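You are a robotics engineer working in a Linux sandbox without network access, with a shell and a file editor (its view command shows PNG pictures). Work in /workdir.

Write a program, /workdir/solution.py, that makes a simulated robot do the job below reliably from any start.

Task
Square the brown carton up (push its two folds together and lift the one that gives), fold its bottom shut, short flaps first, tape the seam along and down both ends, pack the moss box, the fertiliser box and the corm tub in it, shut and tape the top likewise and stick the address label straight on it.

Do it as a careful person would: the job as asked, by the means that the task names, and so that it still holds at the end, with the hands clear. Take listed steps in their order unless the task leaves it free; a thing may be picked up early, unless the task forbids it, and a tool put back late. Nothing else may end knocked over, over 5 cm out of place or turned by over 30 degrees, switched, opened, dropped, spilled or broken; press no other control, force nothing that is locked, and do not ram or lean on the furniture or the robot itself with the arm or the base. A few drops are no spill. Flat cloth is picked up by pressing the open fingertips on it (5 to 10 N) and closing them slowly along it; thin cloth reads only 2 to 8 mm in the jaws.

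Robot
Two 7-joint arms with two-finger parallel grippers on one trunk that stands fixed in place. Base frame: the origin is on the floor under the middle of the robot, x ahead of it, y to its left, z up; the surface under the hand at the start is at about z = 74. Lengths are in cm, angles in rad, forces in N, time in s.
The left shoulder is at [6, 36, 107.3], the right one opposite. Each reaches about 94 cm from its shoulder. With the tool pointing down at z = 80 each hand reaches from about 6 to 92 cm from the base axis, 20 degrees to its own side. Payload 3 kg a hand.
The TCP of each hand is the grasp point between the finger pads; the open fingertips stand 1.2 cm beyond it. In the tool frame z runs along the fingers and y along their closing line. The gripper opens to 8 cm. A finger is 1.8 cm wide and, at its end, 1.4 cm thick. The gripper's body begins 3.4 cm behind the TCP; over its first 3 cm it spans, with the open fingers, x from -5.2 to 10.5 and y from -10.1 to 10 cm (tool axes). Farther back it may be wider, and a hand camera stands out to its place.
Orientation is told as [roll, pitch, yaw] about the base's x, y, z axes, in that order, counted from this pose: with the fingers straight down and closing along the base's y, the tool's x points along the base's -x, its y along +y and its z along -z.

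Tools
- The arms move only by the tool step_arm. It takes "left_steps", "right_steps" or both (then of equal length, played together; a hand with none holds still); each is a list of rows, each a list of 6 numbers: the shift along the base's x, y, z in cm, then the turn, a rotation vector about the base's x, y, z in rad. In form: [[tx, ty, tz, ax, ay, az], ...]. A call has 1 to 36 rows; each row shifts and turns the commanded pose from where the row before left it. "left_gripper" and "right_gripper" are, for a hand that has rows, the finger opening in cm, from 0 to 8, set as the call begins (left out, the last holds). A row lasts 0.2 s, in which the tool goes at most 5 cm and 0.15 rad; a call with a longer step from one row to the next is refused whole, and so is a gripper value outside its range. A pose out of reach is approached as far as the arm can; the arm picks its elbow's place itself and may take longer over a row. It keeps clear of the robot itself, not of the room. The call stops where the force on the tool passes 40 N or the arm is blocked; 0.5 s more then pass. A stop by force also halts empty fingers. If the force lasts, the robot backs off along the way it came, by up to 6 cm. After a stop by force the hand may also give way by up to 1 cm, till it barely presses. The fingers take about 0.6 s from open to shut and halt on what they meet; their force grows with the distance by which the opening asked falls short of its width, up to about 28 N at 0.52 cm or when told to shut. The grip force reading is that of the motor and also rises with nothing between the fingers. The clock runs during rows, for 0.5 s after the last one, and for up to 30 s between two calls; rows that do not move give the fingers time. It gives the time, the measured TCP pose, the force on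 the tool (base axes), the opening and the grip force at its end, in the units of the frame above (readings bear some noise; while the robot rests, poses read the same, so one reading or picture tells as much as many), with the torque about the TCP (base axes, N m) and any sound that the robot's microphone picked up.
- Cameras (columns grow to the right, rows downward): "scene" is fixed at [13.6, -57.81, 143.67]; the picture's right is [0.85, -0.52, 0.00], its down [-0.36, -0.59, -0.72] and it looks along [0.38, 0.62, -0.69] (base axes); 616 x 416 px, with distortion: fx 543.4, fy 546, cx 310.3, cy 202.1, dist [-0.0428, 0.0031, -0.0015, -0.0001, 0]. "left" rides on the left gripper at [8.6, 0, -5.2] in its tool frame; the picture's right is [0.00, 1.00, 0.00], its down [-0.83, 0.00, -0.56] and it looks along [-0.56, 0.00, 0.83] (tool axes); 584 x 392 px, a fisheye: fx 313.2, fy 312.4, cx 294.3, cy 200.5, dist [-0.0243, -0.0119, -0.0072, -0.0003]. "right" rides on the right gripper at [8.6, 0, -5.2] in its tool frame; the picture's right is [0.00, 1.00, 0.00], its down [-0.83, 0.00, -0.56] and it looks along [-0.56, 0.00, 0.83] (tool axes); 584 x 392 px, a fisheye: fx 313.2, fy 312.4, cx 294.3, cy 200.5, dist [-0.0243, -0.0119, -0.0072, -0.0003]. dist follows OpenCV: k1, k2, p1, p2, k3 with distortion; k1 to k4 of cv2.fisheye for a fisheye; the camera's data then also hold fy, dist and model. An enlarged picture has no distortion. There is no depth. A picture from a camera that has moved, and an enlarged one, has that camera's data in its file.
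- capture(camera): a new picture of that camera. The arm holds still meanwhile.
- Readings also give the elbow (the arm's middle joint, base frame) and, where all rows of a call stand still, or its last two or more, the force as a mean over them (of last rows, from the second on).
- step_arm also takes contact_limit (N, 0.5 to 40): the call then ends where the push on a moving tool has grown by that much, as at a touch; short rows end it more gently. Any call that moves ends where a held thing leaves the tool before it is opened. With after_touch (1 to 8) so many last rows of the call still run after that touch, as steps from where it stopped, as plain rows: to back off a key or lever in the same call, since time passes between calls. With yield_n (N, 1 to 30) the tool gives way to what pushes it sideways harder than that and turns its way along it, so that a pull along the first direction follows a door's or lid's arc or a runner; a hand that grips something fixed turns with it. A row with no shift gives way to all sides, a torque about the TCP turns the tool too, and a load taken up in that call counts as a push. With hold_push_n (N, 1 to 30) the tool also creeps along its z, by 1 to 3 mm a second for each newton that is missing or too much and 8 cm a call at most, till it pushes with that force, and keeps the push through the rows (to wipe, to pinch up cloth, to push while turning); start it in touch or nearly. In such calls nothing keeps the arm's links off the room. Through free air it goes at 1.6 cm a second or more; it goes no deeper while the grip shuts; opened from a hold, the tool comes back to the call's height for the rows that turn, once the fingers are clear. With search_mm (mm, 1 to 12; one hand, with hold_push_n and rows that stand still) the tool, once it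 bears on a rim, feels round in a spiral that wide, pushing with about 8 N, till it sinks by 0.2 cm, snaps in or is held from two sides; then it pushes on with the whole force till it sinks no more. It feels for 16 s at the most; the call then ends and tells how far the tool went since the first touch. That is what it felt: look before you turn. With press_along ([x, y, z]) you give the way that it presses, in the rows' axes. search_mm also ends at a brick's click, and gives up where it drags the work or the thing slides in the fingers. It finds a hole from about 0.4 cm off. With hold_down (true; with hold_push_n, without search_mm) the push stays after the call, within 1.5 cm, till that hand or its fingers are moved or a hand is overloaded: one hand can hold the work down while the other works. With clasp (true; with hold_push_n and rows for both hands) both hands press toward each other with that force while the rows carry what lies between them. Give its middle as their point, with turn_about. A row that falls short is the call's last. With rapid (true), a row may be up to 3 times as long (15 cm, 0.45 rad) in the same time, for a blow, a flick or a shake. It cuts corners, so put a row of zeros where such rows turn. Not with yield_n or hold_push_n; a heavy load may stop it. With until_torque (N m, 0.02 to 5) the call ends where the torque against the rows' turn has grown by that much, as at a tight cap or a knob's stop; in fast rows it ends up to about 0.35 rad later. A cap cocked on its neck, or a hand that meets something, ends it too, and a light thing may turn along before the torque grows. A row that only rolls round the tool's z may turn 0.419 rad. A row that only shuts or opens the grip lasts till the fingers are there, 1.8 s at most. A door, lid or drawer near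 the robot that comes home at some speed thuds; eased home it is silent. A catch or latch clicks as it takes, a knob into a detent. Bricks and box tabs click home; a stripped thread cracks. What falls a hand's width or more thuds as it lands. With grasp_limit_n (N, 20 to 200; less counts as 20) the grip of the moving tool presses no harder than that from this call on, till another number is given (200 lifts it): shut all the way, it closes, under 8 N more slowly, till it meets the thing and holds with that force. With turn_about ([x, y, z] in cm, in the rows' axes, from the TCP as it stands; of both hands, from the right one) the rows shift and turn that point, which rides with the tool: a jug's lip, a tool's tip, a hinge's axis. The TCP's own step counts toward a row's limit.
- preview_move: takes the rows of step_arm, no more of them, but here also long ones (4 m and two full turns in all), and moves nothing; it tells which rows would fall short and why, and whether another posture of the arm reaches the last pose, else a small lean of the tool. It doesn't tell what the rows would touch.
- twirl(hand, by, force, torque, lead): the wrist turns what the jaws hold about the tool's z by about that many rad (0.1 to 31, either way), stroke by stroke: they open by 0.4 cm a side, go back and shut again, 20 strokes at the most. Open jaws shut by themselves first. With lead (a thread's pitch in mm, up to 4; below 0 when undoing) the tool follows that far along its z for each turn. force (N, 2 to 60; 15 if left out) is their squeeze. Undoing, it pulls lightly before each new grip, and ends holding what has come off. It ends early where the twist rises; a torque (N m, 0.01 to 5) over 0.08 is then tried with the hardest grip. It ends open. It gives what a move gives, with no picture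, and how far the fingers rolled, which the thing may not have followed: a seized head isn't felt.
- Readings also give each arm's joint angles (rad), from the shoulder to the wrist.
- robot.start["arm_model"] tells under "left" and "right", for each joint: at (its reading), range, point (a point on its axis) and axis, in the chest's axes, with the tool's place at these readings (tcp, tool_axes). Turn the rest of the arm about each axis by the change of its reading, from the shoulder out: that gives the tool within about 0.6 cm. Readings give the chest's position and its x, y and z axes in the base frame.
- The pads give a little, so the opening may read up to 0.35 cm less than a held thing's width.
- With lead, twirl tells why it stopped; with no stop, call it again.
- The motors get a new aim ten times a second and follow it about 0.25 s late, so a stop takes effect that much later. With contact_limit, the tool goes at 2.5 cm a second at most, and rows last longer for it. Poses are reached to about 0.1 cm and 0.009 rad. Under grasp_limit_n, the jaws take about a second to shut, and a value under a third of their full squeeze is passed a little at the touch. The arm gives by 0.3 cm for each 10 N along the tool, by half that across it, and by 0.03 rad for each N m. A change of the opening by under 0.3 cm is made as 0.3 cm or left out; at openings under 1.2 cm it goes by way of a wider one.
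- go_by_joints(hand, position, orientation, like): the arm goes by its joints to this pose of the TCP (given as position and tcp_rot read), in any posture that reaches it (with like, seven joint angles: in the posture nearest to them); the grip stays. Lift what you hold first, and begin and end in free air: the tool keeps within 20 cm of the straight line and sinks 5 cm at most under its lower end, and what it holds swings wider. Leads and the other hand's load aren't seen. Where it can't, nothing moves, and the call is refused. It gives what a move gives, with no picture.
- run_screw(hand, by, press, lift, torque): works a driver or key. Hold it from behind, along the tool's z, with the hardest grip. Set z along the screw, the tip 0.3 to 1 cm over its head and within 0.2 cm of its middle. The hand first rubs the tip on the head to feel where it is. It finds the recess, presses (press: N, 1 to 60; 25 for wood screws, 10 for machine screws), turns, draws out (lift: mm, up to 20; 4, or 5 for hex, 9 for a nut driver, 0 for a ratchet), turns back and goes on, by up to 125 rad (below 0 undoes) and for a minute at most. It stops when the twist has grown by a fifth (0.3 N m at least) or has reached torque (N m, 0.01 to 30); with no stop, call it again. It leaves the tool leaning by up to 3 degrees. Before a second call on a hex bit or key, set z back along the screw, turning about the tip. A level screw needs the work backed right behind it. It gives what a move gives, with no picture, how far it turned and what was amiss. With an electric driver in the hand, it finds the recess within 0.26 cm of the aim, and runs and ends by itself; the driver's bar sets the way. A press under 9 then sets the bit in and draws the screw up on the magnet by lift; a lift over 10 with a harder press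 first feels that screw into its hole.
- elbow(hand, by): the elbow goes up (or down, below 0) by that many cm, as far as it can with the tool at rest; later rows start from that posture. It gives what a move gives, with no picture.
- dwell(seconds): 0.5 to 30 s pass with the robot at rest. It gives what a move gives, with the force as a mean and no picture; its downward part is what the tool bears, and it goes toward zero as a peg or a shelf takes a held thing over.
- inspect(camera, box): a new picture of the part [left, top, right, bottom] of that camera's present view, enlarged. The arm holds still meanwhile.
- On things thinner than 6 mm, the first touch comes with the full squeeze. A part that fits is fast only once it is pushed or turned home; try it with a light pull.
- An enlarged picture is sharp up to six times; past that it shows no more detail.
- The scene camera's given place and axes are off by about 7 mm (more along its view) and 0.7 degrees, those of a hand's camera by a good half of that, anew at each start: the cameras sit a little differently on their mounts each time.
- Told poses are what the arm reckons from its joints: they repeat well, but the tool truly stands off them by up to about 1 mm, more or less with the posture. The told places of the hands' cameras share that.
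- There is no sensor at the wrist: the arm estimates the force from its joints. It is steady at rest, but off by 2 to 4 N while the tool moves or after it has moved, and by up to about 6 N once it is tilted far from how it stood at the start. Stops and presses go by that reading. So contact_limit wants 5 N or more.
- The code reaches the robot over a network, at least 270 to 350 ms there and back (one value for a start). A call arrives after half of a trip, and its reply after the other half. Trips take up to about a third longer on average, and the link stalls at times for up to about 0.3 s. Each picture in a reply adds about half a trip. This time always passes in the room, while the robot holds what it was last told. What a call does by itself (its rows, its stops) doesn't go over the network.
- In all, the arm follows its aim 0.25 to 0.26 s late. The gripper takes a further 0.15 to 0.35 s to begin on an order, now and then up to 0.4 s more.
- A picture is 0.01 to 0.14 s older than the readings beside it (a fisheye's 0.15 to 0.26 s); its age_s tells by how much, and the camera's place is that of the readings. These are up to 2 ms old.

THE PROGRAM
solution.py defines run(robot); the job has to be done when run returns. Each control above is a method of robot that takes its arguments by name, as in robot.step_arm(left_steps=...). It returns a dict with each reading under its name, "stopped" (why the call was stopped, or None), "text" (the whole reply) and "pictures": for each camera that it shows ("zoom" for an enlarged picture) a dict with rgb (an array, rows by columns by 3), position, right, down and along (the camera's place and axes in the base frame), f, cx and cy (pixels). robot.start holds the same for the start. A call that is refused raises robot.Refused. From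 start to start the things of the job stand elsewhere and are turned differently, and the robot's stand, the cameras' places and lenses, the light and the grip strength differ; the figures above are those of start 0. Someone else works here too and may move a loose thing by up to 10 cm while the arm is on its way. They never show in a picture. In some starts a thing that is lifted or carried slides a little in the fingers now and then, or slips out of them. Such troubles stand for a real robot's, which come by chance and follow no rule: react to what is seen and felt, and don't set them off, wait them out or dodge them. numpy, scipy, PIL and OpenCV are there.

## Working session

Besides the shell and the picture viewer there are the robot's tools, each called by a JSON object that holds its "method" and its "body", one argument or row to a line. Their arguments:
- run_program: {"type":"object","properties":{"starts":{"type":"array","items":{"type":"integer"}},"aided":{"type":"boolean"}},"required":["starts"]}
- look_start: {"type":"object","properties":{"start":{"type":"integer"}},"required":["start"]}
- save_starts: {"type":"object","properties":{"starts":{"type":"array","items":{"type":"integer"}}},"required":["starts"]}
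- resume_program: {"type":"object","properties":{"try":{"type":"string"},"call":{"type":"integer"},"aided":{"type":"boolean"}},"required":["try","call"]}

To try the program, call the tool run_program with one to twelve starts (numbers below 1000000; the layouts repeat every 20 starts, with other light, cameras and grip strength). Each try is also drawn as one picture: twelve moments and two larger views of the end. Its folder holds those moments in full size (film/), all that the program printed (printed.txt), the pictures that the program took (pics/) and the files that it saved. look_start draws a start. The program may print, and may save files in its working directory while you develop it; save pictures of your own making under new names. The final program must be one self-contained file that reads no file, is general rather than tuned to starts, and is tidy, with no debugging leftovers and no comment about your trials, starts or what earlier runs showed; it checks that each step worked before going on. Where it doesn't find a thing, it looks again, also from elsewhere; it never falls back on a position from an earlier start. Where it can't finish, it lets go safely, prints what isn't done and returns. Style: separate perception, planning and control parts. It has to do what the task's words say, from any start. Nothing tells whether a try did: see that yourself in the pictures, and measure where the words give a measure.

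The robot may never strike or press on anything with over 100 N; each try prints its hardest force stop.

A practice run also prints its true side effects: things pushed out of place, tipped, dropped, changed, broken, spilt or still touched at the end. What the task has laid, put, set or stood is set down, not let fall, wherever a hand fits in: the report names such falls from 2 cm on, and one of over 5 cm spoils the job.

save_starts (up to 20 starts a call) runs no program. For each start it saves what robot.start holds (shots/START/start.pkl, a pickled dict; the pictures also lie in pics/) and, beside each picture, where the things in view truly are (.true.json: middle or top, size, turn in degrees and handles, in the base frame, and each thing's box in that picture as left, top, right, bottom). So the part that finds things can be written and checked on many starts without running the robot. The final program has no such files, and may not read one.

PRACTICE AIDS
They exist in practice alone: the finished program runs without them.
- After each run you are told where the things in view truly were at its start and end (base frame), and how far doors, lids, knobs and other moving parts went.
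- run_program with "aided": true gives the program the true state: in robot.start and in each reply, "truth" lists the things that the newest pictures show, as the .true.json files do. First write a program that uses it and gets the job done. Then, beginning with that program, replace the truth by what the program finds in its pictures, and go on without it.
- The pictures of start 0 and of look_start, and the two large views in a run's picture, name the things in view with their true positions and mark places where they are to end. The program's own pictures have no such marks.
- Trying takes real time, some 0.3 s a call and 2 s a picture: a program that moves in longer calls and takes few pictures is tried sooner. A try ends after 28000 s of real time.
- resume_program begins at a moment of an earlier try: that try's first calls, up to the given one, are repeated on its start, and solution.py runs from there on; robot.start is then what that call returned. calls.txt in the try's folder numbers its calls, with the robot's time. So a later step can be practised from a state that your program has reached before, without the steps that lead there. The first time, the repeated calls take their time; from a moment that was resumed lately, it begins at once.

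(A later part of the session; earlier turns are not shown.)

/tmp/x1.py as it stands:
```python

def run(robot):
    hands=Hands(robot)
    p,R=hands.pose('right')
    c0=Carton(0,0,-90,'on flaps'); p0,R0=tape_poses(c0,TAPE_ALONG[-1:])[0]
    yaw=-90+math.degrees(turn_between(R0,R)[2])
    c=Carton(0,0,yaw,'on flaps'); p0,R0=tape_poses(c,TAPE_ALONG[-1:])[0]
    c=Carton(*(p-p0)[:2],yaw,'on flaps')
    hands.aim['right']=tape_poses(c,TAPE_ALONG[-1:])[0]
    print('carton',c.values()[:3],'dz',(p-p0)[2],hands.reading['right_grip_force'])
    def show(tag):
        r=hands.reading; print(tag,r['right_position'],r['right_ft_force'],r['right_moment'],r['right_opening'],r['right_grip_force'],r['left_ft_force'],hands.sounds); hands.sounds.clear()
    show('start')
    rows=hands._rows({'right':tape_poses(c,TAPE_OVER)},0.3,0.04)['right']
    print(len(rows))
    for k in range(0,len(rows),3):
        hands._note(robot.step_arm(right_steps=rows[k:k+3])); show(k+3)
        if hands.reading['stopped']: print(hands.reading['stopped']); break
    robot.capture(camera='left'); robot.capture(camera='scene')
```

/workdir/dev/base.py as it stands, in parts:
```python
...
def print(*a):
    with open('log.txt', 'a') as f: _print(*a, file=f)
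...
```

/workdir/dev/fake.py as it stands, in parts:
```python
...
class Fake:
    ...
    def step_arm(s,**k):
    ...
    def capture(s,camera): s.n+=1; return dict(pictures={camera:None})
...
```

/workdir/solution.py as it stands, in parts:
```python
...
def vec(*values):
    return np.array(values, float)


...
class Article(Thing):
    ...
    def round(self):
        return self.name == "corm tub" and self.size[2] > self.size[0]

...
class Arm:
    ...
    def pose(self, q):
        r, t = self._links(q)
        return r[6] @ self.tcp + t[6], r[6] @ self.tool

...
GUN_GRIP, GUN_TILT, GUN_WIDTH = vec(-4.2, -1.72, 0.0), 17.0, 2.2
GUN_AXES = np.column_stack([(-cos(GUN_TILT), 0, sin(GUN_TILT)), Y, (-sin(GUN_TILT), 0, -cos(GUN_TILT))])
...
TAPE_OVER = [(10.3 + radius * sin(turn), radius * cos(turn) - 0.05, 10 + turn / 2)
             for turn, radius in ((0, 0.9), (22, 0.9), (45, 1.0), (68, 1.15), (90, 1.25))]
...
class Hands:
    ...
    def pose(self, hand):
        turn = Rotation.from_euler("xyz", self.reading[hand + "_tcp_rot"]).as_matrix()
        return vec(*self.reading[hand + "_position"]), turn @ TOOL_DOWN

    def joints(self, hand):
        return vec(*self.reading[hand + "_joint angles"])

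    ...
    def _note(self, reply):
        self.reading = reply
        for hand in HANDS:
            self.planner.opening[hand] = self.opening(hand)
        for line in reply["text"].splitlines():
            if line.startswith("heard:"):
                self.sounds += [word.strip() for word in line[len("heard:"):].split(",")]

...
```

{"method": "resume_program", "body": {
  "try": "108_start202",
  "call": 202,
  "aided": true
}}

```text
start 202: the program ran to its end; ended at 492 s after 19 calls; force stops 0; side effects: carton front bottom is still touched; picture: runs/111_start202/film.png
truly, at the start (base frame, cm): brown carton middle [36.2, -9.4, 74.2], turned -55.0 degrees; moss box middle [33.6, 20.3, 76.0], turned 119.0 degrees; brown carton inside top [32.9, -11.6, 80.8], turned -55.0 degrees; fertiliser box middle [39.5, 9.3, 75.5], turned -134.0 degrees; corm tub middle [29.9, 9.4, 76.6], turned -114.0 degrees; address label middle [49.5, 16.5, 81.5], turned -100.0 degrees; brown carton back top flap middle [50.0, -15.5, 75.0], turned to 0.0 degrees (shut 90.0, open 0.0); brown carton back wall middle [43.6, -20.0, 75.0], turned to 178.0 degrees (shut 90.0, open 0.0); label feeder middle [53.5, 15.8, 77.7], turned -100.0 degrees; carton leaflet middle [76.4, -2.9, 87.3], turned -95.0 degrees; green tape gun middle [44.8, -42.8, 76.9], turned -15.0 degrees; brown carton back bottom flap middle [37.1, -24.5, 75.0], turned to 0.0 degrees (shut 90.0, open 0.0); brown carton front top flap middle [42.6, -4.9, 74.2], turned to 0.0 degrees (shut 90.0, open 0.0); brown carton left top flap middle [40.3, -2.2, 74.8], turned to 0.0 degrees (shut 90.0, open 0.0); brown carton left wall middle [34.2, -6.5, 74.8], turned to 2.0 degrees (shut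 90.0, open 0.0); brown carton front bottom flap middle [29.7, -13.9, 74.2], turned to 0.0 degrees (shut 90.0, open 0.0)
truly, at the end (base frame, cm): brown carton middle [40.6, -12.7, 85.1], turned -87.0 degrees; moss box middle [33.6, 20.3, 76.0], turned 119.0 degrees; brown carton inside top [47.3, -12.4, 89.1], turned -87.0 degrees; fertiliser box middle [38.7, 13.9, 75.5], turned -150.0 degrees; corm tub middle [29.9, 9.4, 76.6], turned -114.0 degrees; address label middle [49.5, 16.5, 81.5], turned -100.0 degrees; brown carton front bottom flap middle [44.0, -12.6, 89.7], turned to 90.4 degrees (shut 90.0, open 0.0); brown carton left bottom flap middle [46.9, -5.8, 89.3], turned to 90.3 degrees (shut 90.0, open 0.0); brown carton back bottom flap middle [50.7, -12.8, 89.7], turned to 90.4 degrees (shut 90.0, open 0.0); brown carton left wall middle [46.9, -2.5, 85.1], turned to 87.6 degrees (shut 90.0, open 0.0); brown carton right bottom flap middle [47.8, -19.5, 89.3], turned to 90.2 degrees (shut 90.0, open 0.0); brown carton back wall middle [54.0, -12.6, 85.1], turned to 92.4 degrees (shut 90.0, open 0.0); brown carton front top flap middle [40.9, -12.7, 77.3], turned to 5.0 degrees (shut 90.0, open 0.0); brown carton right wall middle [47.8, -22.8, 85.1], turned to 87.6 degrees (shut 90.0, open 0.0); brown carton left top flap middle [46.9, -2.5, 77.6], turned to 0.0 degrees (shut 90.0, open 0.0); brown carton right top flap middle [47.8, -22.8, 77.6], turned to -0.0 degrees (shut 90.0, open 0.0)
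truly, parts that move: brown carton back top flap turns from 90 (shut) to 0 (open) degrees: 0 at the start, -2.9 to 3.7 on the way, -0.1 at the end; brown carton back wall turns from 90 (shut) to 0 (open) degrees: 178 at the start, 45.3 to 178 on the way, 92.4 at the end; brown carton back bottom flap turns from 90 (shut) to 0 (open) degrees: 0 at the start, -1.7 to 90.4 on the way, 90.4 at the end; brown carton front top flap turns from 90 (shut) to 0 (open) degrees: 0 at the start, 0 to 14.4 on the way, 5 at the end; brown carton left top flap turns from 90 (shut) to 0 (open) degrees: 0 at the start, 0 to 0 on the way, 0 at the end; brown carton left wall turns from 90 (shut) to 0 (open) degrees: 2 at the start, 2 to 134.7 on the way, 87.6 at the end; brown carton front bottom flap turns from 90 (shut) to 0 (open) degrees: 0 at the start, -0.6 to 90.4 on the way, 90.4 at the end; brown carton left bottom flap turns from 90 (shut) to 0 (open) degrees: 0 at the start, -4.5 to 134.2 on the way, 90.3 at the end
carton [ 47.23380536 -14.12380283 -89.7547612 ] dz 0.289211709478451 31.8
start [47.27, -22.58, 109.63] [-1.3, 3.8, 5.9] [0.22, 0.42, 0.29] 2.19 31.8 [-2.0, 0.3, 23.4] []
63
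3 [47.28, -23.43, 109.62] [-0.5, 3.4, 2.9] [0.19, 0.5, 0.33] 2.19 31.8 [-2.0, 0.3, 23.2] []
6 [47.26, -24.15, 109.63] [0.5, 3.5, 2.3] [0.32, 0.41, 0.4] 2.19 31.8 [-2.0, 0.2, 23.0] []
9 [47.28, -25.03, 109.38] [0.1, 0.0, -5.2] [-0.39, 0.41, 0.3] 2.19 32.3 [-2.0, 0.3, 22.9] []
12 [47.29, -25.89, 109.26] [0.6, 0.8, -5.1] [-0.28, 0.24, 0.29] 2.19 31.6 [-1.9, 0.3, 22.5] []
15 [47.25, -26.72, 109.18] [0.3, 1.0, -4.5] [-0.42, 0.25, 0.32] 2.19 31.7 [-2.0, 0.2, 22.8] []
18 [47.25, -27.57, 109.04] [0.6, 0.6, -5.3] [-0.39, 0.3, 0.33] 2.19 32.2 [-1.8, 0.3, 22.5] []
21 [47.3, -28.39, 108.94] [0.4, 2.4, -6.9] [-0.08, 0.18, 0.23] 2.19 32.2 [-1.6, 0.4, 22.2] []
24 [47.25, -29.27, 108.67] [0.1, 1.3, -6.0] [-0.12, 0.26, 0.22] 2.19 32.0 [-1.7, 0.4, 22.3] []
27 [47.23, -30.07, 108.42] [0.3, 1.0, -6.3] [-0.04, 0.31, 0.08] 2.19 32.1 [-1.6, 0.5, 22.4] []
30 [47.27, -30.92, 108.12] [-0.1, 0.8, -6.4] [-0.04, 0.35, 0.05] 2.19 31.5 [-1.8, 0.5, 22.0] []
33 [47.27, -31.76, 107.87] [0.6, 1.7, -6.6] [0.0, 0.18, 0.13] 2.19 32.0 [-1.7, 0.4, 22.1] []
36 [47.25, -32.57, 107.52] [0.5, 1.7, -6.5] [0.04, 0.41, 0.35] 2.19 31.5 [-1.4, 0.4, 22.1] []
39 [47.25, -33.38, 107.07] [0.1, 2.3, -6.7] [-0.02, 0.49, 0.42] 2.19 32.0 [-1.5, 0.4, 21.7] []
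42 [47.25, -34.19, 106.63] [1.0, 1.8, -6.3] [-0.09, 0.35, 0.1] 2.19 31.8 [-1.4, 0.3, 21.1] []
45 [47.23, -34.92, 106.23] [0.5, 2.2, -6.9] [-0.06, 0.39, 0.22] 2.19 32.6 [-1.4, 0.5, 21.7] []
48 [47.32, -35.7, 105.76] [0.1, 2.1, -6.1] [-0.16, 0.28, 0.18] 2.19 31.8 [-1.4, -0.2, 21.0] []
51 [47.28, -36.33, 105.22] [0.9, 2.2, -2.0] [0.23, 0.37, 0.23] 0.0 22.8 [-0.7, -0.9, 5.6] ['snap']
stopped in row 3 (right hand): the held thing left the tool; the commanded pose is now the measured one
```

```bash
cd /workdir && python3 - <<'EOF'
s=open('/tmp/x1.py').read()
s=s[:s.index("    for k in range(0,len(rows),3):")]+'''    def peek(tag):
        for cam in('scene','right'):
            r=robot.capture(camera=cam)
            g=[x for x in r['truth'] if 'gun' in x['name']]
            if g:
                p,R=hands.pose('right'); print('   gun',np.round((vec(*g[0]['centre'])-p)@R,2),{k:v for k,v in g[0].items() if k in('yaw','tilt','centre')},np.round(hands.joints('right'),2)); break
    print('nominal',np.round(-GUN_AXES@GUN_GRIP,2))
    peek(0)
    for a,b in ((0,24),(24,45),(45,47),(47,48),(48,49),(49,50),(50,51),(51,53),(53,56),(56,60),(60,63)):
        hands._note(robot.step_arm(right_steps=rows[a:b])); show(b); peek(b)
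        if hands.reading['stopped']: print(hands.reading['stopped']); break
'''
open('/tmp/x1.py','w').write(s)
EOF
cat src/*.py /tmp/x1.py > solution.py
```

```text
(no output)
```

{"method": "resume_program", "body": {
  "try": "108_start202",
  "call": 202,
  "aided": true
}}

```text
start 202: the program ran to its end; ended at 494 s after 23 calls; force stops 0; side effects: carton front bottom is still touched; cp gun is still touched; picture: runs/112_start202/film.png
truly, at the start (base frame, cm): brown carton middle [36.2, -9.4, 74.2], turned -55.0 degrees; moss box middle [33.6, 20.3, 76.0], turned 119.0 degrees; brown carton inside top [32.9, -11.6, 80.8], turned -55.0 degrees; fertiliser box middle [39.5, 9.3, 75.5], turned -134.0 degrees; corm tub middle [29.9, 9.4, 76.6], turned -114.0 degrees; address label middle [49.5, 16.5, 81.5], turned -100.0 degrees; brown carton back top flap middle [50.0, -15.5, 75.0], turned to 0.0 degrees (shut 90.0, open 0.0); brown carton back wall middle [43.6, -20.0, 75.0], turned to 178.0 degrees (shut 90.0, open 0.0); label feeder middle [53.5, 15.8, 77.7], turned -100.0 degrees; carton leaflet middle [76.4, -2.9, 87.3], turned -95.0 degrees; green tape gun middle [44.8, -42.8, 76.9], turned -15.0 degrees; brown carton back bottom flap middle [37.1, -24.5, 75.0], turned to 0.0 degrees (shut 90.0, open 0.0); brown carton front top flap middle [42.6, -4.9, 74.2], turned to 0.0 degrees (shut 90.0, open 0.0); brown carton left top flap middle [40.3, -2.2, 74.8], turned to 0.0 degrees (shut 90.0, open 0.0); brown carton left wall middle [34.2, -6.5, 74.8], turned to 2.0 degrees (shut 90.0, open 0.0); brown carton front bottom flap middle [29.7, -13.9, 74.2], turned to 0.0 degrees (shut 90.0, open 0.0)
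truly, at the end (base frame, cm): brown carton middle [39.8, -13.9, 85.0], turned -90.0 degrees; moss box middle [33.6, 20.3, 76.0], turned 119.0 degrees; brown carton inside top [46.4, -13.8, 89.0], turned -90.0 degrees; fertiliser box middle [38.7, 13.9, 75.5], turned -150.0 degrees; corm tub middle [29.9, 9.4, 76.6], turned -114.0 degrees; address label middle [49.5, 16.5, 81.5], turned -100.0 degrees; brown carton front bottom flap middle [43.1, -13.9, 89.6], turned to 90.4 degrees (shut 90.0, open 0.0); brown carton left bottom flap middle [46.3, -7.2, 89.3], turned to 90.0 degrees (shut 90.0, open 0.0); green tape gun middle [47.3, -34.5, 101.9], turned 91.0 degrees; brown carton back bottom flap middle [49.8, -14.4, 89.7], turned to 90.2 degrees (shut 90.0, open 0.0); brown carton left wall middle [46.4, -3.9, 85.1], turned to 87.6 degrees (shut 90.0, open 0.0); brown carton right bottom flap middle [46.6, -21.0, 89.3], turned to 90.0 degrees (shut 90.0, open 0.0); brown carton back wall middle [53.2, -14.3, 85.1], turned to 92.4 degrees (shut 90.0, open 0.0); brown carton front top flap middle [40.5, -13.9, 77.2], turned to 10.8 degrees (shut 90.0, open 0.0); brown carton left top flap middle [46.5, -3.9, 77.6], turned to 0.0 degrees (shut 90.0, open 0.0); brown carton right wall middle [46.5, -24.3, 85.1], turned to 87.6 degrees (shut 90.0, open 0.0)
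truly, parts that move: brown carton back top flap turns from 90 (shut) to 0 (open) degrees: 0 at the start, 0 to 0 on the way, 0 at the end; brown carton back wall turns from 90 (shut) to 0 (open) degrees: 178 at the start, 92.4 to 178 on the way, 92.4 at the end; brown carton back bottom flap turns from 90 (shut) to 0 (open) degrees: 0 at the start, 0 to 90.4 on the way, 90.2 at the end; brown carton front top flap turns from 90 (shut) to 0 (open) degrees: 0 at the start, 0 to 10.8 on the way, 10.8 at the end; brown carton left top flap turns from 90 (shut) to 0 (open) degrees: 0 at the start, 0 to 0 on the way, 0 at the end; brown carton left wall turns from 90 (shut) to 0 (open) degrees: 2 at the start, 2 to 87.6 on the way, 87.6 at the end; brown carton front bottom flap turns from 90 (shut) to 0 (open) degrees: 0 at the start, 0 to 90.4 on the way, 90.4 at the end; brown carton left bottom flap turns from 90 (shut) to 0 (open) degrees: 90 at the start, 90 to 90 on the way, 90 at the end
-0.13  0.47  0.36  1.57  0.27  2.35  0.22]
24 [47.28, -29.22, 108.7] [0.4, 1.8, -6.1] [0.03, 0.33, 0.32] 2.19 31.8 [-2.0, 0.2, 23.0] []
   gun [-3.95  1.73  1.16] {'centre': [47.3, -26.0, 105.6], 'yaw': 92.0, 'tilt': 91} [-0.26  0.46  0.36  1.62  0.2   2.36 -0.08]
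45 [47.27, -34.92, 106.18] [-0.4, 1.5, -6.8] [0.01, 0.27, 0.17] 2.19 32.4 [-2.0, 0.9, 23.0] []
   gun [-4.02  1.84  1.16] {'centre': [47.3, -30.8, 104.2], 'yaw': 91.0, 'tilt': 91} [-0.38  0.51  0.37  1.63  0.14  2.36 -0.43]
47 [47.33, -35.42, 105.89] [-0.2, 1.2, -5.9] [-0.05, 0.15, 0.09] 2.19 31.8 [-1.6, 0.8, 22.3] []
   gun [-3.98  1.79  1.23] {'centre': [47.3, -31.3, 104.0], 'yaw': 91.0, 'tilt': 90} [-0.39  0.51  0.37  1.63  0.13  2.36 -0.46]
48 [47.26, -35.7, 105.75] [0.3, 1.8, -5.5] [0.04, 0.1, 0.13] 2.19 31.9 [-1.7, 0.7, 23.0] []
   gun [-4.05  1.68  1.17] {'centre': [47.3, -31.6, 103.8], 'yaw': 91.0, 'tilt': 91} [-0.39  0.52  0.37  1.63  0.13  2.36 -0.48]
49 [47.26, -35.93, 105.57] [0.3, 1.6, -5.7] [0.05, 0.16, 0.18] 2.19 32.0 [-1.1, 0.6, 22.2] []
   gun [-4.05  1.67  1.15] {'centre': [47.3, -31.8, 103.7], 'yaw': 91.0, 'tilt': 91} [-0.4   0.52  0.37  1.63  0.13  2.36 -0.49]
50 [47.24, -36.14, 105.4] [0.5, 1.9, -5.8] [-0.02, 0.28, 0.25] 2.19 32.0 [-1.1, 0.7, 22.0] []
   gun [-4.04  1.67  1.13] {'centre': [47.3, -32.0, 103.6], 'yaw': 92.0, 'tilt': 91} [-0.4   0.53  0.37  1.63  0.13  2.36 -0.5 ]
51 [47.27, -36.39, 105.24] [0.9, 1.7, -5.7] [-0.05, 0.26, 0.14] 2.19 31.9 [-1.1, 0.6, 22.1] []
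   gun [-3.98  1.76  1.15] {'centre': [47.3, -32.2, 103.6], 'yaw': 91.0, 'tilt': 91} [-0.41  0.53  0.37  1.63  0.12  2.36 -0.52]
53 [47.25, -36.79, 104.82] [0.6, 1.9, -5.9] [-0.03, 0.3, 0.24] 2.19 32.1 [-1.3, 0.0, 22.4] []
   gun [-4.09  1.73  1.16] {'centre': [47.3, -32.5, 103.2], 'yaw': 92.0, 'tilt': 91} [-0.42  0.54  0.37  1.63  0.12  2.36 -0.55]
56 [47.27, -37.46, 104.25] [1.0, 1.0, -5.5] [-0.26, 0.27, 0.24] 2.19 32.4 [-1.5, 0.1, 22.2] []
   gun [-4.09  1.72  1.19] {'centre': [47.3, -33.1, 102.8], 'yaw': 91.0, 'tilt': 91} [-0.43  0.55  0.38  1.63  0.11  2.36 -0.6 ]
60 [47.2, -38.25, 103.47] [0.6, 1.9, -5.6] [-0.04, 0.3, 0.33] 2.19 32.4 [-1.9, -0.2, 22.2] []
   gun [-4.02  1.71  1.09] {'centre': [47.3, -33.9, 102.3], 'yaw': 91.0, 'tilt': 91} [-0.48  0.58  0.41  1.62  0.09  2.35 -0.64]
63 [47.29, -38.92, 102.91] [0.8, 2.4, -5.8] [-0.09, 0.23, 0.24] 2.19 32.0 [-1.9, -0.3, 21.9] []
   gun [-4.03  1.72  1.19] {'centre': [47.3, -34.5, 101.9], 'yaw': 91.0, 'tilt': 90} [-0.49  0.6   0.42  1.62  0.08  2.35 -0.68]
```

```bash
cd /workdir && cp bak/final_104.py solution.py
cd runs; for d in $(ls -d 0[6-9]*_start* 10*_start*); do f=$d/log.txt; [ -f $f ] || f=$d/printed.txt; n=$(wc -l < $d/calls.txt); m=$(grep -E "left the tool|load has left|slipped in" $f | grep -v "^PRINT" | head -3 | cut -c1-60 | tr '\n' '|'); [ -n "$m" ] && echo "$d $n $m"; done | head -40; echo; for d in $(ls -d 0[6-9]*_start* 10*_start*); do n=$(wc -l < $d/calls.txt); [ $n -gt 440 ] && echo ${d#*start}; done | sort -u | wc -l; cd ..; grep -n "def find_gun" -A22 src/22_things.py; grep -n "^def " src/22_things.py src/20_cameras.py
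```

```text
075_start5 386   #321 go_b travel:28 L(51.0 3.8 101.7) F(3 2 2) o2.50 q(0.1|
078_start102 65   #29 step take:135 L(39.5 9.4 85.9) F(2 -1 -2) o2.30 STOP s|
078_start106 536   #28 step take:134 L(34.4 8.0 79.9) F(-0 1 -1) o3.28 STOP s|
078_start107 305   #168 go_b travel:28 R(60.3 -41.2 97.8) F(-2 -1 -2) o0.00 q|  #294 go_b travel:28 R(60.6 -41.2 86.4) F(-2 -2 -0) o0.00 q|
085_start127 607   #28 step take:136 L(54.2 10.4 81.1) F(2 -0 2) o3.81 STOP s|  #414 step take:137 L(59.9 17.9 88.0) F(2 -1 1) o2.65 STOP |
085_start131 285   #201 go_b travel:28 R(55.7 -46.4 113.9) F(2 0 -1) o0.00 q(|
089_start142 286   #280 go_b travel:28 R(46.9 -43.6 98.6) F(-2 -2 0) o0.00 q(|
089_start148 357   #29 step take:138 L(45.9 12.8 85.4) F(2 0 -1) o0.00 STOP s|
089_start155 580   #29 step take:138 L(40.3 1.4 79.1) F(-0 1 -1) o1.60 STOP s|  #200 go_b travel:28 R(42.6 -51.7 87.5) F(1 -1 1) o0.00 q(0|  #373 step take:138 L(29.0 10.6 85.9) F(-1 -1 0) o3.38 STOP|
089_start158 553   #427 go_b travel:28 R(44.3 -48.7 108.3) F(1 -1 -1) o0.00 q|
091_start131 362   #222 go_b travel:28 R(55.4 -48.8 85.9) F(0 0 -0) o0.00 q(-|
092_start179 559   #445 step take_gun:478 R(50.3 -46.2 83.8) F(-2 1 -0) o0.00|
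093_start170 571   #378 step take:138 L(54.0 14.9 88.1) F(-0 1 -0) o4.49 STOP|
093_start172 647   #529 step take_gun:478 R(52.6 -44.6 85.9) F(-1 1 -2) o0.00|
093_start173 478   #472 go_b travel:28 L(71.1 -7.6 100.8) F(-1 2 1) o3.26 q(0|
096_start182 575 Trouble while trying to make room: a move was stopped: stopp|Trouble while trying to tape the top: a move was stopped: st|
096_start185 560 Trouble while trying to tape the bottom: the tape gun has sl|
102_start187 474   #474 go_b travel:28 L(54.1 -2.9 95.1) F(-1 1 -2) o4.97 q(1|TROUBLE a move was stopped: stopped (right hand): the held t|
104_start193 91 Trouble while trying to make room: a move was stopped: stopp|
104_start196 481 Trouble while trying to tape the bottom: the tape gun has sl|
108_start202 346 Trouble while trying to tape the bottom: a move was stopped:|

66
324:def find_gun(views, near=None):
325-    """The roll with its green hub marks the gun; the handle then gives its heading."""
326-    where = dict(near=vec(58, -45), within=25.0) if near is None else dict(near=near.at(*Gun.HUB, 0), within=16.0)
327-    for x, y in colour_spots(views, "green", 79.4, 6, count=4, **where):
328-        if colour_map(views, "card", disc(vec(x, y, 79.2), 4.7)[None]).mean() > -0.2:
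329-            guesses = [Gun(*Gun(x, y, yaw).at(*-vec(*Gun.HUB), 0)[:2], yaw) for yaw in range(-180, 180, 15)]
330-            found = fit_outline(best_views(views, vec(x - 5, y, 78)), "green", guesses, 20)
331-            if found:
332-                return replace(found, yaw=wrap(found.yaw))
333-    return None
334-
335-
336-def find_feeder(views):
337-    feeder = find_thing(views, "dark", TABLE + 5, 10, lambda x, y: [Feeder(x, y, yaw) for yaw in (-15, 15)], 14,
338-                        PRINTED, near=vec(65, 12), within=20.0, count=3)
339-    return feeder and replace(feeder, yaw=wrap(feeder.yaw, 90))
340-
341-
342-def find_article(views, name, any_way=False, **where):
343-    colour, sizes = GOODS[name]
344-
345-    def guesses(x, y):
346-        ways = [Article(x, y, 0.0, name, size) for size in (sizes if any_way else sizes[:1])]
src/22_things.py:38:def climb(score, start, steps, rounds):
src/22_things.py:60:def fit_outline(views, colour, guesses, reach, cover=0.7, whole=0.4):
src/22_things.py:85:def colour_spots(views, colour, z, size, near=None, within=40.0, count=2, bench=None):
src/22_things.py:104:def disc(centre, radius, axes=np.eye(3)):
src/22_things.py:300:def best_views(views, point, count=3):
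src/22_things.py:309:def find_thing(views, colour, z, size, guesses_at, reach, cover=0.7, **where):
src/22_things.py:318:def find_flat_carton(views):
src/22_things.py:324:def find_gun(views, near=None):
src/22_things.py:336:def find_feeder(views):
src/22_things.py:342:def find_article(views, name, any_way=False, **where):
src/22_things.py:352:def find_carton(views, guesses):
src/22_things.py:361:def find_label(views, guess):
src/22_things.py:365:def coloured_share(views, colour, points):
src/22_things.py:370:def patch(centre, first, second):
src/22_things.py:376:def warmth(view, points, normal):
src/22_things.py:384:def untaped_parts(carton, views):
src/22_things.py:412:def find_bench(views, gun, feeder):
src/22_things.py:469:def find_world(views):
src/20_cameras.py:56:def matched_rays(shots):
src/20_cameras.py:74:def find_mounts(shots):
src/20_cameras.py:102:def tints(rgb):
src/20_cameras.py:108:def between(value, low, high, soft):
src/20_cameras.py:125:def table_tints(shots):
src/20_cameras.py:173:def colour_map(views, colour, points):
src/20_cameras.py:179:def level_grid(xs, ys, z):bash: 072_start0/calls.txt: No such file or directory
bash: 072_start1/calls.txt: No such file or directory
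bash: 072_start2/calls.txt: No such file or directory
bash: 072_start3/calls.txt: No such file or directory
bash: 072_start5/calls.txt: No such file or directory
bash: 072_start7/calls.txt: No such file or directory
bash: 072_start0/calls.txt: No such file or directory
bash: [: -gt: unary operator expected
bash: 072_start1/calls.txt: No such file or directory
bash: [: -gt: unary operator expected
bash: 072_start2/calls.txt: No such file or directory
bash: [: -gt: unary operator expected
bash: 072_start3/calls.txt: No such file or directory
bash: [: -gt: unary operator expected
bash: 072_start5/calls.txt: No such file or directory
bash: [: -gt: unary operator expected
bash: 072_start7/calls.txt: No such file or directory
bash: [: -gt: unary operator expected
```

```bash
cd /workdir && sed -n 1,110p src/22_things.py; sed -n 297,317p src/22_things.py; sed -n 112,172p src/20_cameras.py; ls runs/108_start202/pics/*png | tail -32 | xargs -n1 basename | tr '\n' ' '
```

```text
# ======================================================================================
# Perception: the things
# ======================================================================================

class Window:
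    """An undistorted close-up of one view round a point, in which outlines are tried against a colour."""

    def __init__(self, view, colour, centre, reach, cell):
        self.place, self.cell = view.place, cell
        self.axes = axes_zy(centre - view.place, view.axes[:, 1])
        self.focal = np.linalg.norm(centre - view.place) / cell
        self.half = int(reach / cell)
        offsets = np.arange(-self.half, self.half + 1) / self.focal
        points = self.place + level_grid(offsets, offsets, 1.0).transpose(1, 0, 2) @ self.axes.T
        self.evidence = view.sample(view.evidence(colour), points)
        self.free = view.sample(view.free, points)

    def draw(self, solids):
        mask = np.zeros(self.evidence.shape, np.uint8)
        for corners in solids:
            rays = (corners - self.place) @ self.axes
            pixels = rays[:, :2] / np.maximum(rays[:, 2:], 1.0) * self.focal + self.half
            cv2.fillConvexPoly(mask, cv2.convexHull((pixels * 16).astype(np.int32)), 1, shift=4)
        return mask

    def score(self, solids):
        mask = self.draw(solids)
        return cv2.mean(self.evidence, mask)[0] * cv2.countNonZero(mask) * self.cell ** 2

    def tally(self, solids):
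        """Seen and rightly coloured area inside the outline, and the same for a band round it."""
        mask = self.draw(solids)
        band = cv2.dilate(mask, np.ones((3, 3), np.uint8), iterations=int(1.0 / self.cell)) > mask
        return vec(*[(layer * region).sum() for region in (mask, band) for layer in (self.free, self.evidence > 0)],
                   mask.sum())


def climb(score, start, steps, rounds):
    """Pattern search for the highest score; the steps are halved so many times."""
    def explore(point, value, size):
        for change in np.diag(size)[size > 0]:
            for trial in (point + change, point - change):
                result = score(trial)
                if result > value:
                    point, value = trial, result
                    break
        return point, value

    best, top = np.array(start, float), score(np.array(start, float))
    for size in [np.array(steps, float) / 2 ** k for k in range(rounds)]:
        point, value = explore(best, top, size)
        while value > top + 1e-3:
            best, top, leap = point, value, 2 * point - best
            point, value = explore(leap, score(leap), size)
            if value <= top + 1e-3:
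                point, value = explore(best, top, size)
    return best, top


def fit_outline(views, colour, guesses, reach, cover=0.7, whole=0.4):
    """The thing, adjusted from the best guess so that its outline matches the colour; None if none does."""
    def windows(things, cells):
        centres = np.array([np.vstack(thing.solids()).mean(axis=0) for thing in things])
        spread = np.linalg.norm(centres - centres.mean(axis=0), axis=1).max()
        return [Window(view, colour, centres.mean(axis=0), reach + spread, reach / cells) for view in views]

    def refine(guess, start, frames, scale, rounds):
        def score(values):
            solids = guess.moved(values).solids()
            return sum(frame.score(solids) for frame in frames) - guess.oddness(values)
        return (*climb(score, start, scale * guess.steps(), rounds), guess)

    if not views:
        return None
    frames = windows(guesses, 70)
    values, _, guess = max([refine(guess, guess.values(), frames, 1.0, 3) for guess in guesses],
                           key=lambda result: result[1])
    frames = windows([guess.moved(values)], 220)
    thing = guess.moved(refine(guess, values, frames, 0.5, 5)[0])
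    seen, right, band, spilt, area = sum(frame.tally(thing.solids()) for frame in frames)
    matches = seen > whole * area and right > cover * seen and spilt < 0.3 * band
    return thing if matches and thing.near(guess, reach, 360) else None


def colour_spots(views, colour, z, size, near=None, within=40.0, count=2, bench=None):
    """Middles (x, y) of the strongest patches of a colour at that height; with a bench, only those over it."""
    near = vec(55.0, -10.0) if near is None else near[:2]
    offsets = np.arange(-within - size, within + size, 0.5)
    xs, ys = near[0] + offsets, near[1] + offsets
    grid = level_grid(xs, ys, z)
    strength = cv2.GaussianBlur(colour_map(views, colour, grid), (0, 0), size / 1.5)
    if bench:
        strength[bench.inside(grid) < 0.5] = -9
    strength[np.maximum.outer(np.abs(offsets), np.abs(offsets)) > within] = -9
    spots = []
    for _ in range(count):
        i, j = np.unravel_index(strength.argmax(), strength.shape)
        if strength[i, j] > -0.5:
            spots.append((xs[i], ys[j]))
        strength[np.hypot.outer(xs - xs[i], ys - ys[j]) < 1.5 * size] = -9
    return spots


def disc(centre, radius, axes=np.eye(3)):
    angles = np.arange(24) * math.pi / 12
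    return centre + radius * np.c_[np.cos(angles), np.sin(angles)] @ axes[:, :2].T


@dataclass
class Thing:
PRINTED = 0.5  # the least share of a printed thing's outline that shows its colour


def best_views(views, point, count=3):
    """The views that show the point most centrally and from nearest by."""
    def badness(view):
        ray = (point - view.place) @ view.axes
        around = point + 4 * level_grid(vec(-1, 0, 1), vec(-1, 0, 1), 0.0)
        return np.linalg.norm(ray) ** 2 / max(ray[2], 1.0) + 60 * (1 - view.sample(view.free, around).mean())
    return sorted(views, key=badness)[:count]


def find_thing(views, colour, z, size, guesses_at, reach, cover=0.7, **where):
    """Tries the guesses at each patch of the colour in turn."""
    for x, y in colour_spots(views, colour, z, size, **where):
        found = fit_outline(best_views(views, vec(x, y, z)), colour, guesses_at(x, y), reach, cover)
        if found:
            return found
    return None


# How surely a pixel shows each material (1 yes, -1 no), from its tints relative to the table's.
COLOURS = {
    "table": lambda w, r, light: [between(w, -0.075, 0.125, 0.03), between(r, -0.07, 0.06, 0.03), (light + 1) / 0.1],
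    "card": lambda w, r, light: [(w - 0.095) / 0.045, between(r, -0.22, 0.1, 0.05)],
    "paper": lambda w, r, light: [(-0.075 - w) / 0.03, between(r, -0.12, 0.12, 0.03), (light + 0.4) / 0.1],
    "bright": lambda w, r, light: [(0.1 - w) / 0.05, between(r, -0.12, 0.12, 0.03), (light + 0.25) / 0.3],
    "dark": lambda w, r, light: [(-0.1 - w) / 0.06, between(r, -0.2, 0.12, 0.05), (-0.45 - light) / 0.2],
    "green": lambda w, r, light: [(-0.17 - r) / 0.15, (w + 0.45) / 0.1, (-0.9 * r - 0.05 - w) / 0.1],
    "yellow": lambda w, r, light: [(w - 0.2) / 0.15, (-0.28 * w - 0.02 - r) / 0.06, (w + 0.8 * r - 0.03) / 0.08],
    "purple": lambda w, r, light: [(-0.25 - w) / 0.2, (r - 0.3) / 0.25],
}


def table_tints(shots):
    """The commonest tint in the middle of the bench, as this camera shows it."""
    samples = []
    for shot in shots:
        place, axes = shot.camera(np.zeros(6))
        bench = np.stack(np.meshgrid(np.arange(35.0, 75), np.arange(-60.0, 25), TABLE), -1).reshape(-1, 3)
        u, v = shot.pixels((bench - place) @ axes).round().astype(int).T
        free = shot.unhidden()
        inside = (u >= 0) & (u < free.shape[1]) & (v >= 0) & (v < free.shape[0])
        u, v = u[inside], v[inside]
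        samples.append(tints(shot.picture["rgb"])[v, u][free[v, u]])
    samples = np.vstack(samples)
    counts, edges = np.histogram(samples[:, 0], bins=150, range=(-0.5, 1.0))
    peak = edges[np.convolve(counts, np.ones(17), "same").argmax()]
    return np.median(samples[np.abs(samples[:, 0] - peak) < 0.09], axis=0)


class View:
    """A shot with its camera truly placed and its colours taken relative to the table."""

    def __init__(self, shot, mount, table):
        self.shot = shot
        self.place, self.axes = shot.camera(mount)
        self.tints = tints(shot.picture["rgb"]) - table.astype(np.float32)
        self.free = shot.unhidden().astype(np.float32)
        plain = (np.abs(self.tints[..., :2] - [0.02, 0]) < [0.08, 0.05]).all(axis=2) & (self.free > 0)
        if plain.mean() > 0.03:
            self.tints[..., 2] -= np.median(self.tints[..., 2][plain])

    def sample(self, image, points):
        """The image's values where a grid of points appears; 0 outside the picture."""
        pixels = self.shot.pixels((points - self.place) @ self.axes).astype(np.float32)
        return cv2.remap(image, pixels[..., 0], pixels[..., 1], cv2.INTER_LINEAR)

    def evidence(self, colour):
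        tests = COLOURS[colour](*np.moveaxis(self.tints, -1, 0))
        return np.clip(np.minimum.reduce(tests), -1, 1).astype(np.float32) * self.free

    def hide(self, solids):
        """Leaves out the pixels in which these solids, each given by its corners, are seen."""
        for corners in solids:
            points = np.vstack([corners + part * (corner - corners) for corner in corners for part in (0, 0.25, 0.5)])
            rays = (points - self.place) @ self.axes
            rays = rays[rays[:, 2] > 0.2 * np.linalg.norm(rays, axis=1)]
            if len(rays) > 2:
                cv2.fillConvexPoly(self.free, cv2.convexHull(self.shot.pixels(rays).astype(np.int32)), 0)


297_right.png 299_right.png 301_right.png 303_right.png 306_right.png 312_left.png 314_left.png 317_right.png 319_right.png 325_right.png 327_right.png 329_right.png 331_right.png 333_right.png 339_left.png 342_left.png 345_right.png 347_right.png 352_right.png 354_right.png 356_right.png 358_right.png 360_right.png 367_left.png 369_left.png 372_right.png 374_right.png 379_right.png 382_right.png 384_right.png 386_right.png 388_right.png 
```

```bash
cd /workdir && python3 -c "
import cv2,numpy as np
d='runs/108_start202/pics/'
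ims=[cv2.imread(d+f+'_right.png') for f in ('379','386')]
cv2.imwrite('/tmp/a.png',np.hstack(ims))
"; sed -n 90,140p dev/tail.py | cut -c1-200; cat build
```

```text
    prof=[]
    def D(p,q,n): return np.nanmax([-1]+[warmth(v,p,n)-warmth(v,q,n) for v in views])
    for inw in inwards(c):
        top=c.middle+4.8*Z-Carton.LONG*inw; W=lambda d,s:patch(top-d*Z+s*c.side,0.1*Z,0.5*c.side)
        prof.append('%.1f'%(0.25*sum(D(W(d,0),W(d,4.8),-inw)>0.09 for d in np.arange(0.125,8,0.25))))
    W=lambda a,s:patch(c.middle+4.8*Z+a*c.along+s*c.side,0.5*c.along,0.05*c.side)
    mid=['%.1f'%np.mean([s for s in np.arange(-5,5,0.2) if D(W(a,s),W(a,5.8),Z)>0.15] or [9]) for a in(-8,8)]
    r=_unt(c,views); log('  TAPE down',*prof,'off',*mid,r); return r
def _pack(o):
    if isinstance(o,(Thing,World,Bench,Box,Grip)): return ('@',type(o).__name__,_pack(o.__dict__))
    if isinstance(o,Stage): return ('$','SQUARING' if o is SQUARING else 'BOTTOM' if o is BOTTOM else 'TOP' if o is TOP else 'TURNING')
    if isinstance(o,dict): return {_pack(k):_pack(v) for k,v in o.items()}
    if isinstance(o,list): return [_pack(v) for v in o]
    return o
def _unpack(o):
    if isinstance(o,tuple) and len(o) and isinstance(o[0],str) and o[0]=='@':
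        x=object.__new__(globals()[o[1]]); x.__dict__.update(_unpack(o[2])); return x
    if isinstance(o,tuple) and len(o) and isinstance(o[0],str) and o[0]=='$': return globals()[o[1]]
    if isinstance(o,dict): return {_unpack(k):_unpack(v) for k,v in o.items()}
    if isinstance(o,list): return [_unpack(v) for v in o]
    return o
_JOB=[]
_steps=Job.steps
class _Stop(BaseException): pass
def steps(job):
    _JOB.append(job); out=[]; first=0
    if RESUME:
        st=_unpack(pickle.loads(base64.b64decode(RESUME))); first=st['k']; _D.n=st['n']
        job.__dict__.update(st['job']); job.held=job.lost=None; job.eyes.mounts,job.eyes.tables=st['eyes']; job.planner.__init__(st['start']); job.note()
    for k,(name,fn) in enumerate(_steps(job)):
        def step(k=k,name=name,fn=fn):
            if k>LAST: raise _Stop
            _D.stage=name; log('STEP',k,name,'call',_D.n,'t=%.0f'%job.hands.reading['t'])
            if k and not os.path.exists('state%d.pkl'%k): pickle.dump(_pack(dict(k=k,n=_D.n,start=_JOB[1],eyes=(job.eyes.mounts,job.eyes.tables),job={a:b for a,b in job.__dict__.items() if a not in('h
            try: fn()
            except Trouble as e:
                if STRICT: log('TROUBLE',k,e); raise _Stop
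                raise
            if k==1: log('  PLACES',[_f(p.values()[:3]) for p in job.places.values()])
        if k>=first: out.append((name,step))
    _JOB.append(st['start'] if RESUME else {k:job.hands.robot.start[k] for k in('arm_model','chest position','chest axes')})
    return [('exp',lambda:exp(job))] if 'exp' in globals() else out
Job.steps=steps
_run=run
def run(robot):
    if RESUME: robot.start.update(pickle.loads(base64.b64decode(RESUME))['start'])
    try: _run(_Proxy(robot)); log('END')
    except _Stop: log('END (limit)')
    except Exception: log('CRASH',traceback.format_exc()[-700:])
    for sh in _D.shots:
        cv2.imwrite('s%d.png'%sh['n'],sh['picture']['rgb'][:,:,::-1]); sh['picture']={k:v for k,v in sh['picture'].items() if k!='rgb'}
#!/usr/bin/env python3
"""./build final | ./build [last step] [run dir, step to resume from]"""
import glob,sys,base64,pickle,os
s='\n\n'.join(open(f).read().strip()+'\n' for f in sorted(glob.glob('/workdir/src/*.py')))
a=sys.argv[1:]
if a[:1]!=['final']:
    res=None
    if len(a)>1:
        raw=open('/workdir/runs/%s/state%s.pkl'%(a[1],a[2]),'rb').read(); res=base64.b64encode(raw).decode(); print('call',pickle.loads(raw)['n'])
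    s+='\nPEEK=%r\nPEEK_THINGS=%r\nJOB_LINE=%d'%(os.environ.get('PEEK','').split(),[x for x in os.environ.get('THINGS','').split(',') if x],s[:s.index('# Control: the job')].count('\n')-1)
    s+='\nSTRICT=%r'%bool(os.environ.get('STRICT'))
    s+='\nLAST=%s\nRESUME=%r\n'%(a[0] if a else 99,res)+open('/workdir/dev/tail.py').read()
if os.environ.get('EXP'): s+='\n'+open(os.environ['EXP']).read()
open('/workdir/solution.py','w').write(s)
compile(s,'solution.py','exec')
import subprocess
os.makedirs('/tmp/smoke',exist_ok=True)
subprocess.run(['python3','-c',"""
import runpy,pickle
class Done(BaseException): pass
class R:
    class Refused(Exception): pass
    start=pickle.load(open('/workdir/shots/0/start.pkl','rb'))
    def __getattr__(s,n):
        def f(**k): raise Done
        return f
try: runpy.run_path('/workdir/solution.py')['run'](R()); print('SMOKE: no call', open('log.txt').read()[-600:])
except Done: print('smoke ok')
"""],cwd='/tmp/smoke')
```

View /tmp/a.png

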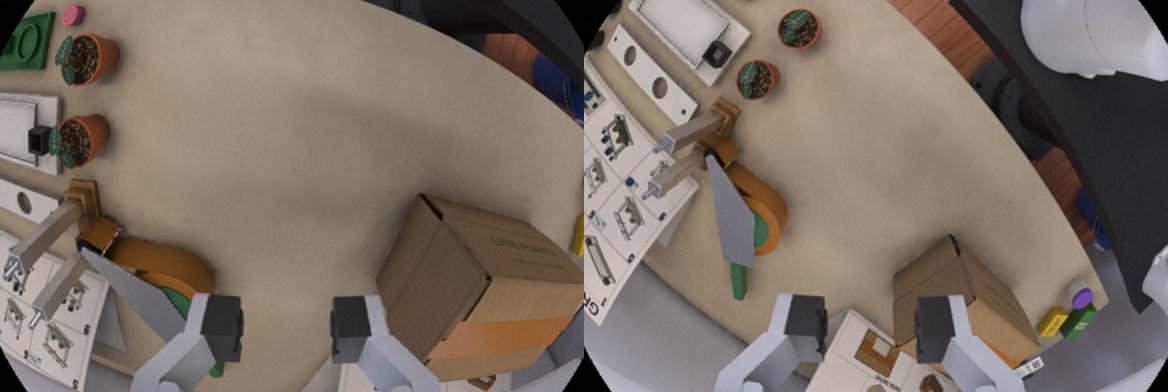

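```bash
cd /workdir && STRICT=1 ./build 6
```

```text
smoke ok
```

{"method": "run_program", "body": {
  "starts": [202],
  "aided": true
}}

```text
start 202: the program ran to its end; ended at 213 s after 98 calls; force stops 0; side effects: none; picture: runs/113_start202/film.png
truly, at the start (base frame, cm): brown carton middle [36.2, -9.4, 74.2], turned -55.0 degrees; moss box middle [33.6, 20.3, 76.0], turned 119.0 degrees; brown carton inside top [32.9, -11.6, 80.8], turned -55.0 degrees; fertiliser box middle [39.5, 9.3, 75.5], turned -134.0 degrees; corm tub middle [29.9, 9.4, 76.6], turned -114.0 degrees; address label middle [49.5, 16.5, 81.5], turned -100.0 degrees; brown carton back top flap middle [50.0, -15.5, 75.0], turned to 0.0 degrees (shut 90.0, open 0.0); brown carton back wall middle [43.6, -20.0, 75.0], turned to 178.0 degrees (shut 90.0, open 0.0); label feeder middle [53.5, 15.8, 77.7], turned -100.0 degrees; carton leaflet middle [76.4, -2.9, 87.3], turned -95.0 degrees; green tape gun middle [44.8, -42.8, 76.9], turned -15.0 degrees; brown carton back bottom flap middle [37.1, -24.5, 75.0], turned to 0.0 degrees (shut 90.0, open 0.0); brown carton front top flap middle [42.6, -4.9, 74.2], turned to 0.0 degrees (shut 90.0, open 0.0); brown carton left top flap middle [40.3, -2.2, 74.8], turned to 0.0 degrees (shut 90.0, open 0.0); brown carton left wall middle [34.2, -6.5, 74.8], turned to 2.0 degrees (shut 90.0, open 0.0); brown carton front bottom flap middle [29.7, -13.9, 74.2], turned to 0.0 degrees (shut 90.0, open 0.0)
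truly, at the end (base frame, cm): brown carton middle [41.8, -15.0, 74.2], turned -85.0 degrees; moss box middle [33.6, 20.3, 76.0], turned 119.0 degrees; brown carton inside top [37.9, -15.3, 80.8], turned -85.0 degrees; fertiliser box middle [38.8, 13.7, 75.5], turned -150.0 degrees; corm tub middle [29.9, 9.4, 76.6], turned -114.0 degrees; address label middle [49.5, 16.5, 81.5], turned -100.0 degrees; square post middle [58.3, -59.5, 83.2], turned -90.0 degrees; square post middle [51.7, -59.5, 83.2], turned -90.0 degrees; post holder middle [55.0, -59.5, 75.4], turned -90.0 degrees; seedling pot middle [43.0, -59.5, 78.0], turned -170.0 degrees; green tape gun middle [44.8, -42.8, 76.9], turned -15.0 degrees; lamp leaflet middle [73.9, -79.0, 87.3], turned -90.0 degrees; label feeder middle [53.5, 15.8, 77.7], turned -100.0 degrees; seedling pot middle [34.5, -59.5, 78.0], turned 170.0 degrees; lamp bar middle [55.5, -79.0, 74.7], turned -90.0 degrees; brown carton right top flap middle [50.6, -29.6, 78.2], turned to -0.0 degrees (shut 90.0, open 0.0)
truly, parts that move: brown carton back top flap turns from 90 (shut) to 0 (open) degrees: 0 at the start, 0 to 0 on the way, 0 at the end; brown carton back wall turns from 90 (shut) to 0 (open) degrees: 178 at the start, 95.2 to 178 on the way, 142.4 at the end; brown carton back bottom flap turns from 90 (shut) to 0 (open) degrees: 0 at the start, 0 to 0 on the way, 0 at the end; brown carton front top flap turns from 90 (shut) to 0 (open) degrees: 0 at the start, 0 to 0.1 on the way, 0.1 at the end; brown carton left top flap turns from 90 (shut) to 0 (open) degrees: 0 at the start, 0 to 0 on the way, 0 at the end; brown carton left wall turns from 90 (shut) to 0 (open) degrees: 2 at the start, 2 to 84.8 on the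 way, 37.6 at the end; brown carton front bottom flap turns from 90 (shut) to 0 (open) degrees: 0 at the start, 0 to 0.2 on the way, 0.2 at the end; brown carton right top flap turns from 90 (shut) to 0 (open) degrees: -0 at the start, -0 to -0 on the way, -0 at the end
```

```bash
cd /workdir && grep -E "open_out|pin_fold|TROUBLE|FIT Carton" runs/113_start202/log.txt | tail -16 | cut -c1-150
```

```text
  #70 step open_out:245 L(40.6 1.8 75.3) F(-2 12 -1) o3.10 R(43.3 -31.3 82.2) F(2 -10 2) o3.00
  #71 step open_out:245 L(40.8 0.5 75.6) F(-3 10 -3) o3.12 R(43.3 -31.2 84.1) F(0 -8 3) o3.00
  #72 step open_out:245 L(40.9 -1.1 75.7) F(-2 7 -2) o3.12 R(43.4 -31.2 85.7) F(0 -6 4) o3.00
  #73 step open_out:245 L(41.0 -2.8 75.8) F(-2 6 -3) o3.12 R(43.4 -31.2 86.9) F(-0 -3 2) o3.00
  #74 step open_out:245 L(41.1 -4.9 75.7) F(-1 4 -3) o3.12 R(43.3 -31.2 87.8) F(-1 -2 2) o2.98
  #75 step open_out:245 L(41.3 -6.7 75.8) F(-2 8 -1) o3.12 R(43.3 -31.3 88.4) F(-0 -5 2) o3.00
  #76 step pin_fold:227 R(43.4 -31.3 88.3) F(-1 -4 2) o3.00 STOP stopped in row 5 (right hand): the force on the tool changed by as muc
  #77 step pin_fold:227 R(43.4 -31.3 88.3) F(-1 -2 2) o3.00 STOP stopped in row 5 (right hand): the force on the tool changed by as muc
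  #78 step pin_fold:227 R(43.4 -31.4 88.3) F(0 -2 3) o3.00 STOP stopped in row 4 (right hand): the force on the tool changed by as muc
  #79 step open_out:248 L(40.2 7.2 100.7) F(-1 0 -2) o3.12
  #80 step open_out:250 R(42.5 -20.7 85.9) F(-1 -1 -0) o3.00
  #81 step open_out:252 R(42.3 -19.1 84.3) F(-1 -1 1) o3.00
  #82 step open_out:253 R(43.1 -28.7 88.7) F(-0 2 -1) o3.00
  #83 step open_out:254 R(43.4 -31.7 102.6) F(-1 1 -1) o3.00
  FIT Carton  (41.8 -20.2 -86.5 47.2 18.0 7.5 6.0 27.8) v4 ERR 0.06 -0.41 -1.1 | z78.3 w38 T0,0,?,0 B0,0,0,0
TROUBLE 2 the carton has sprung back
```

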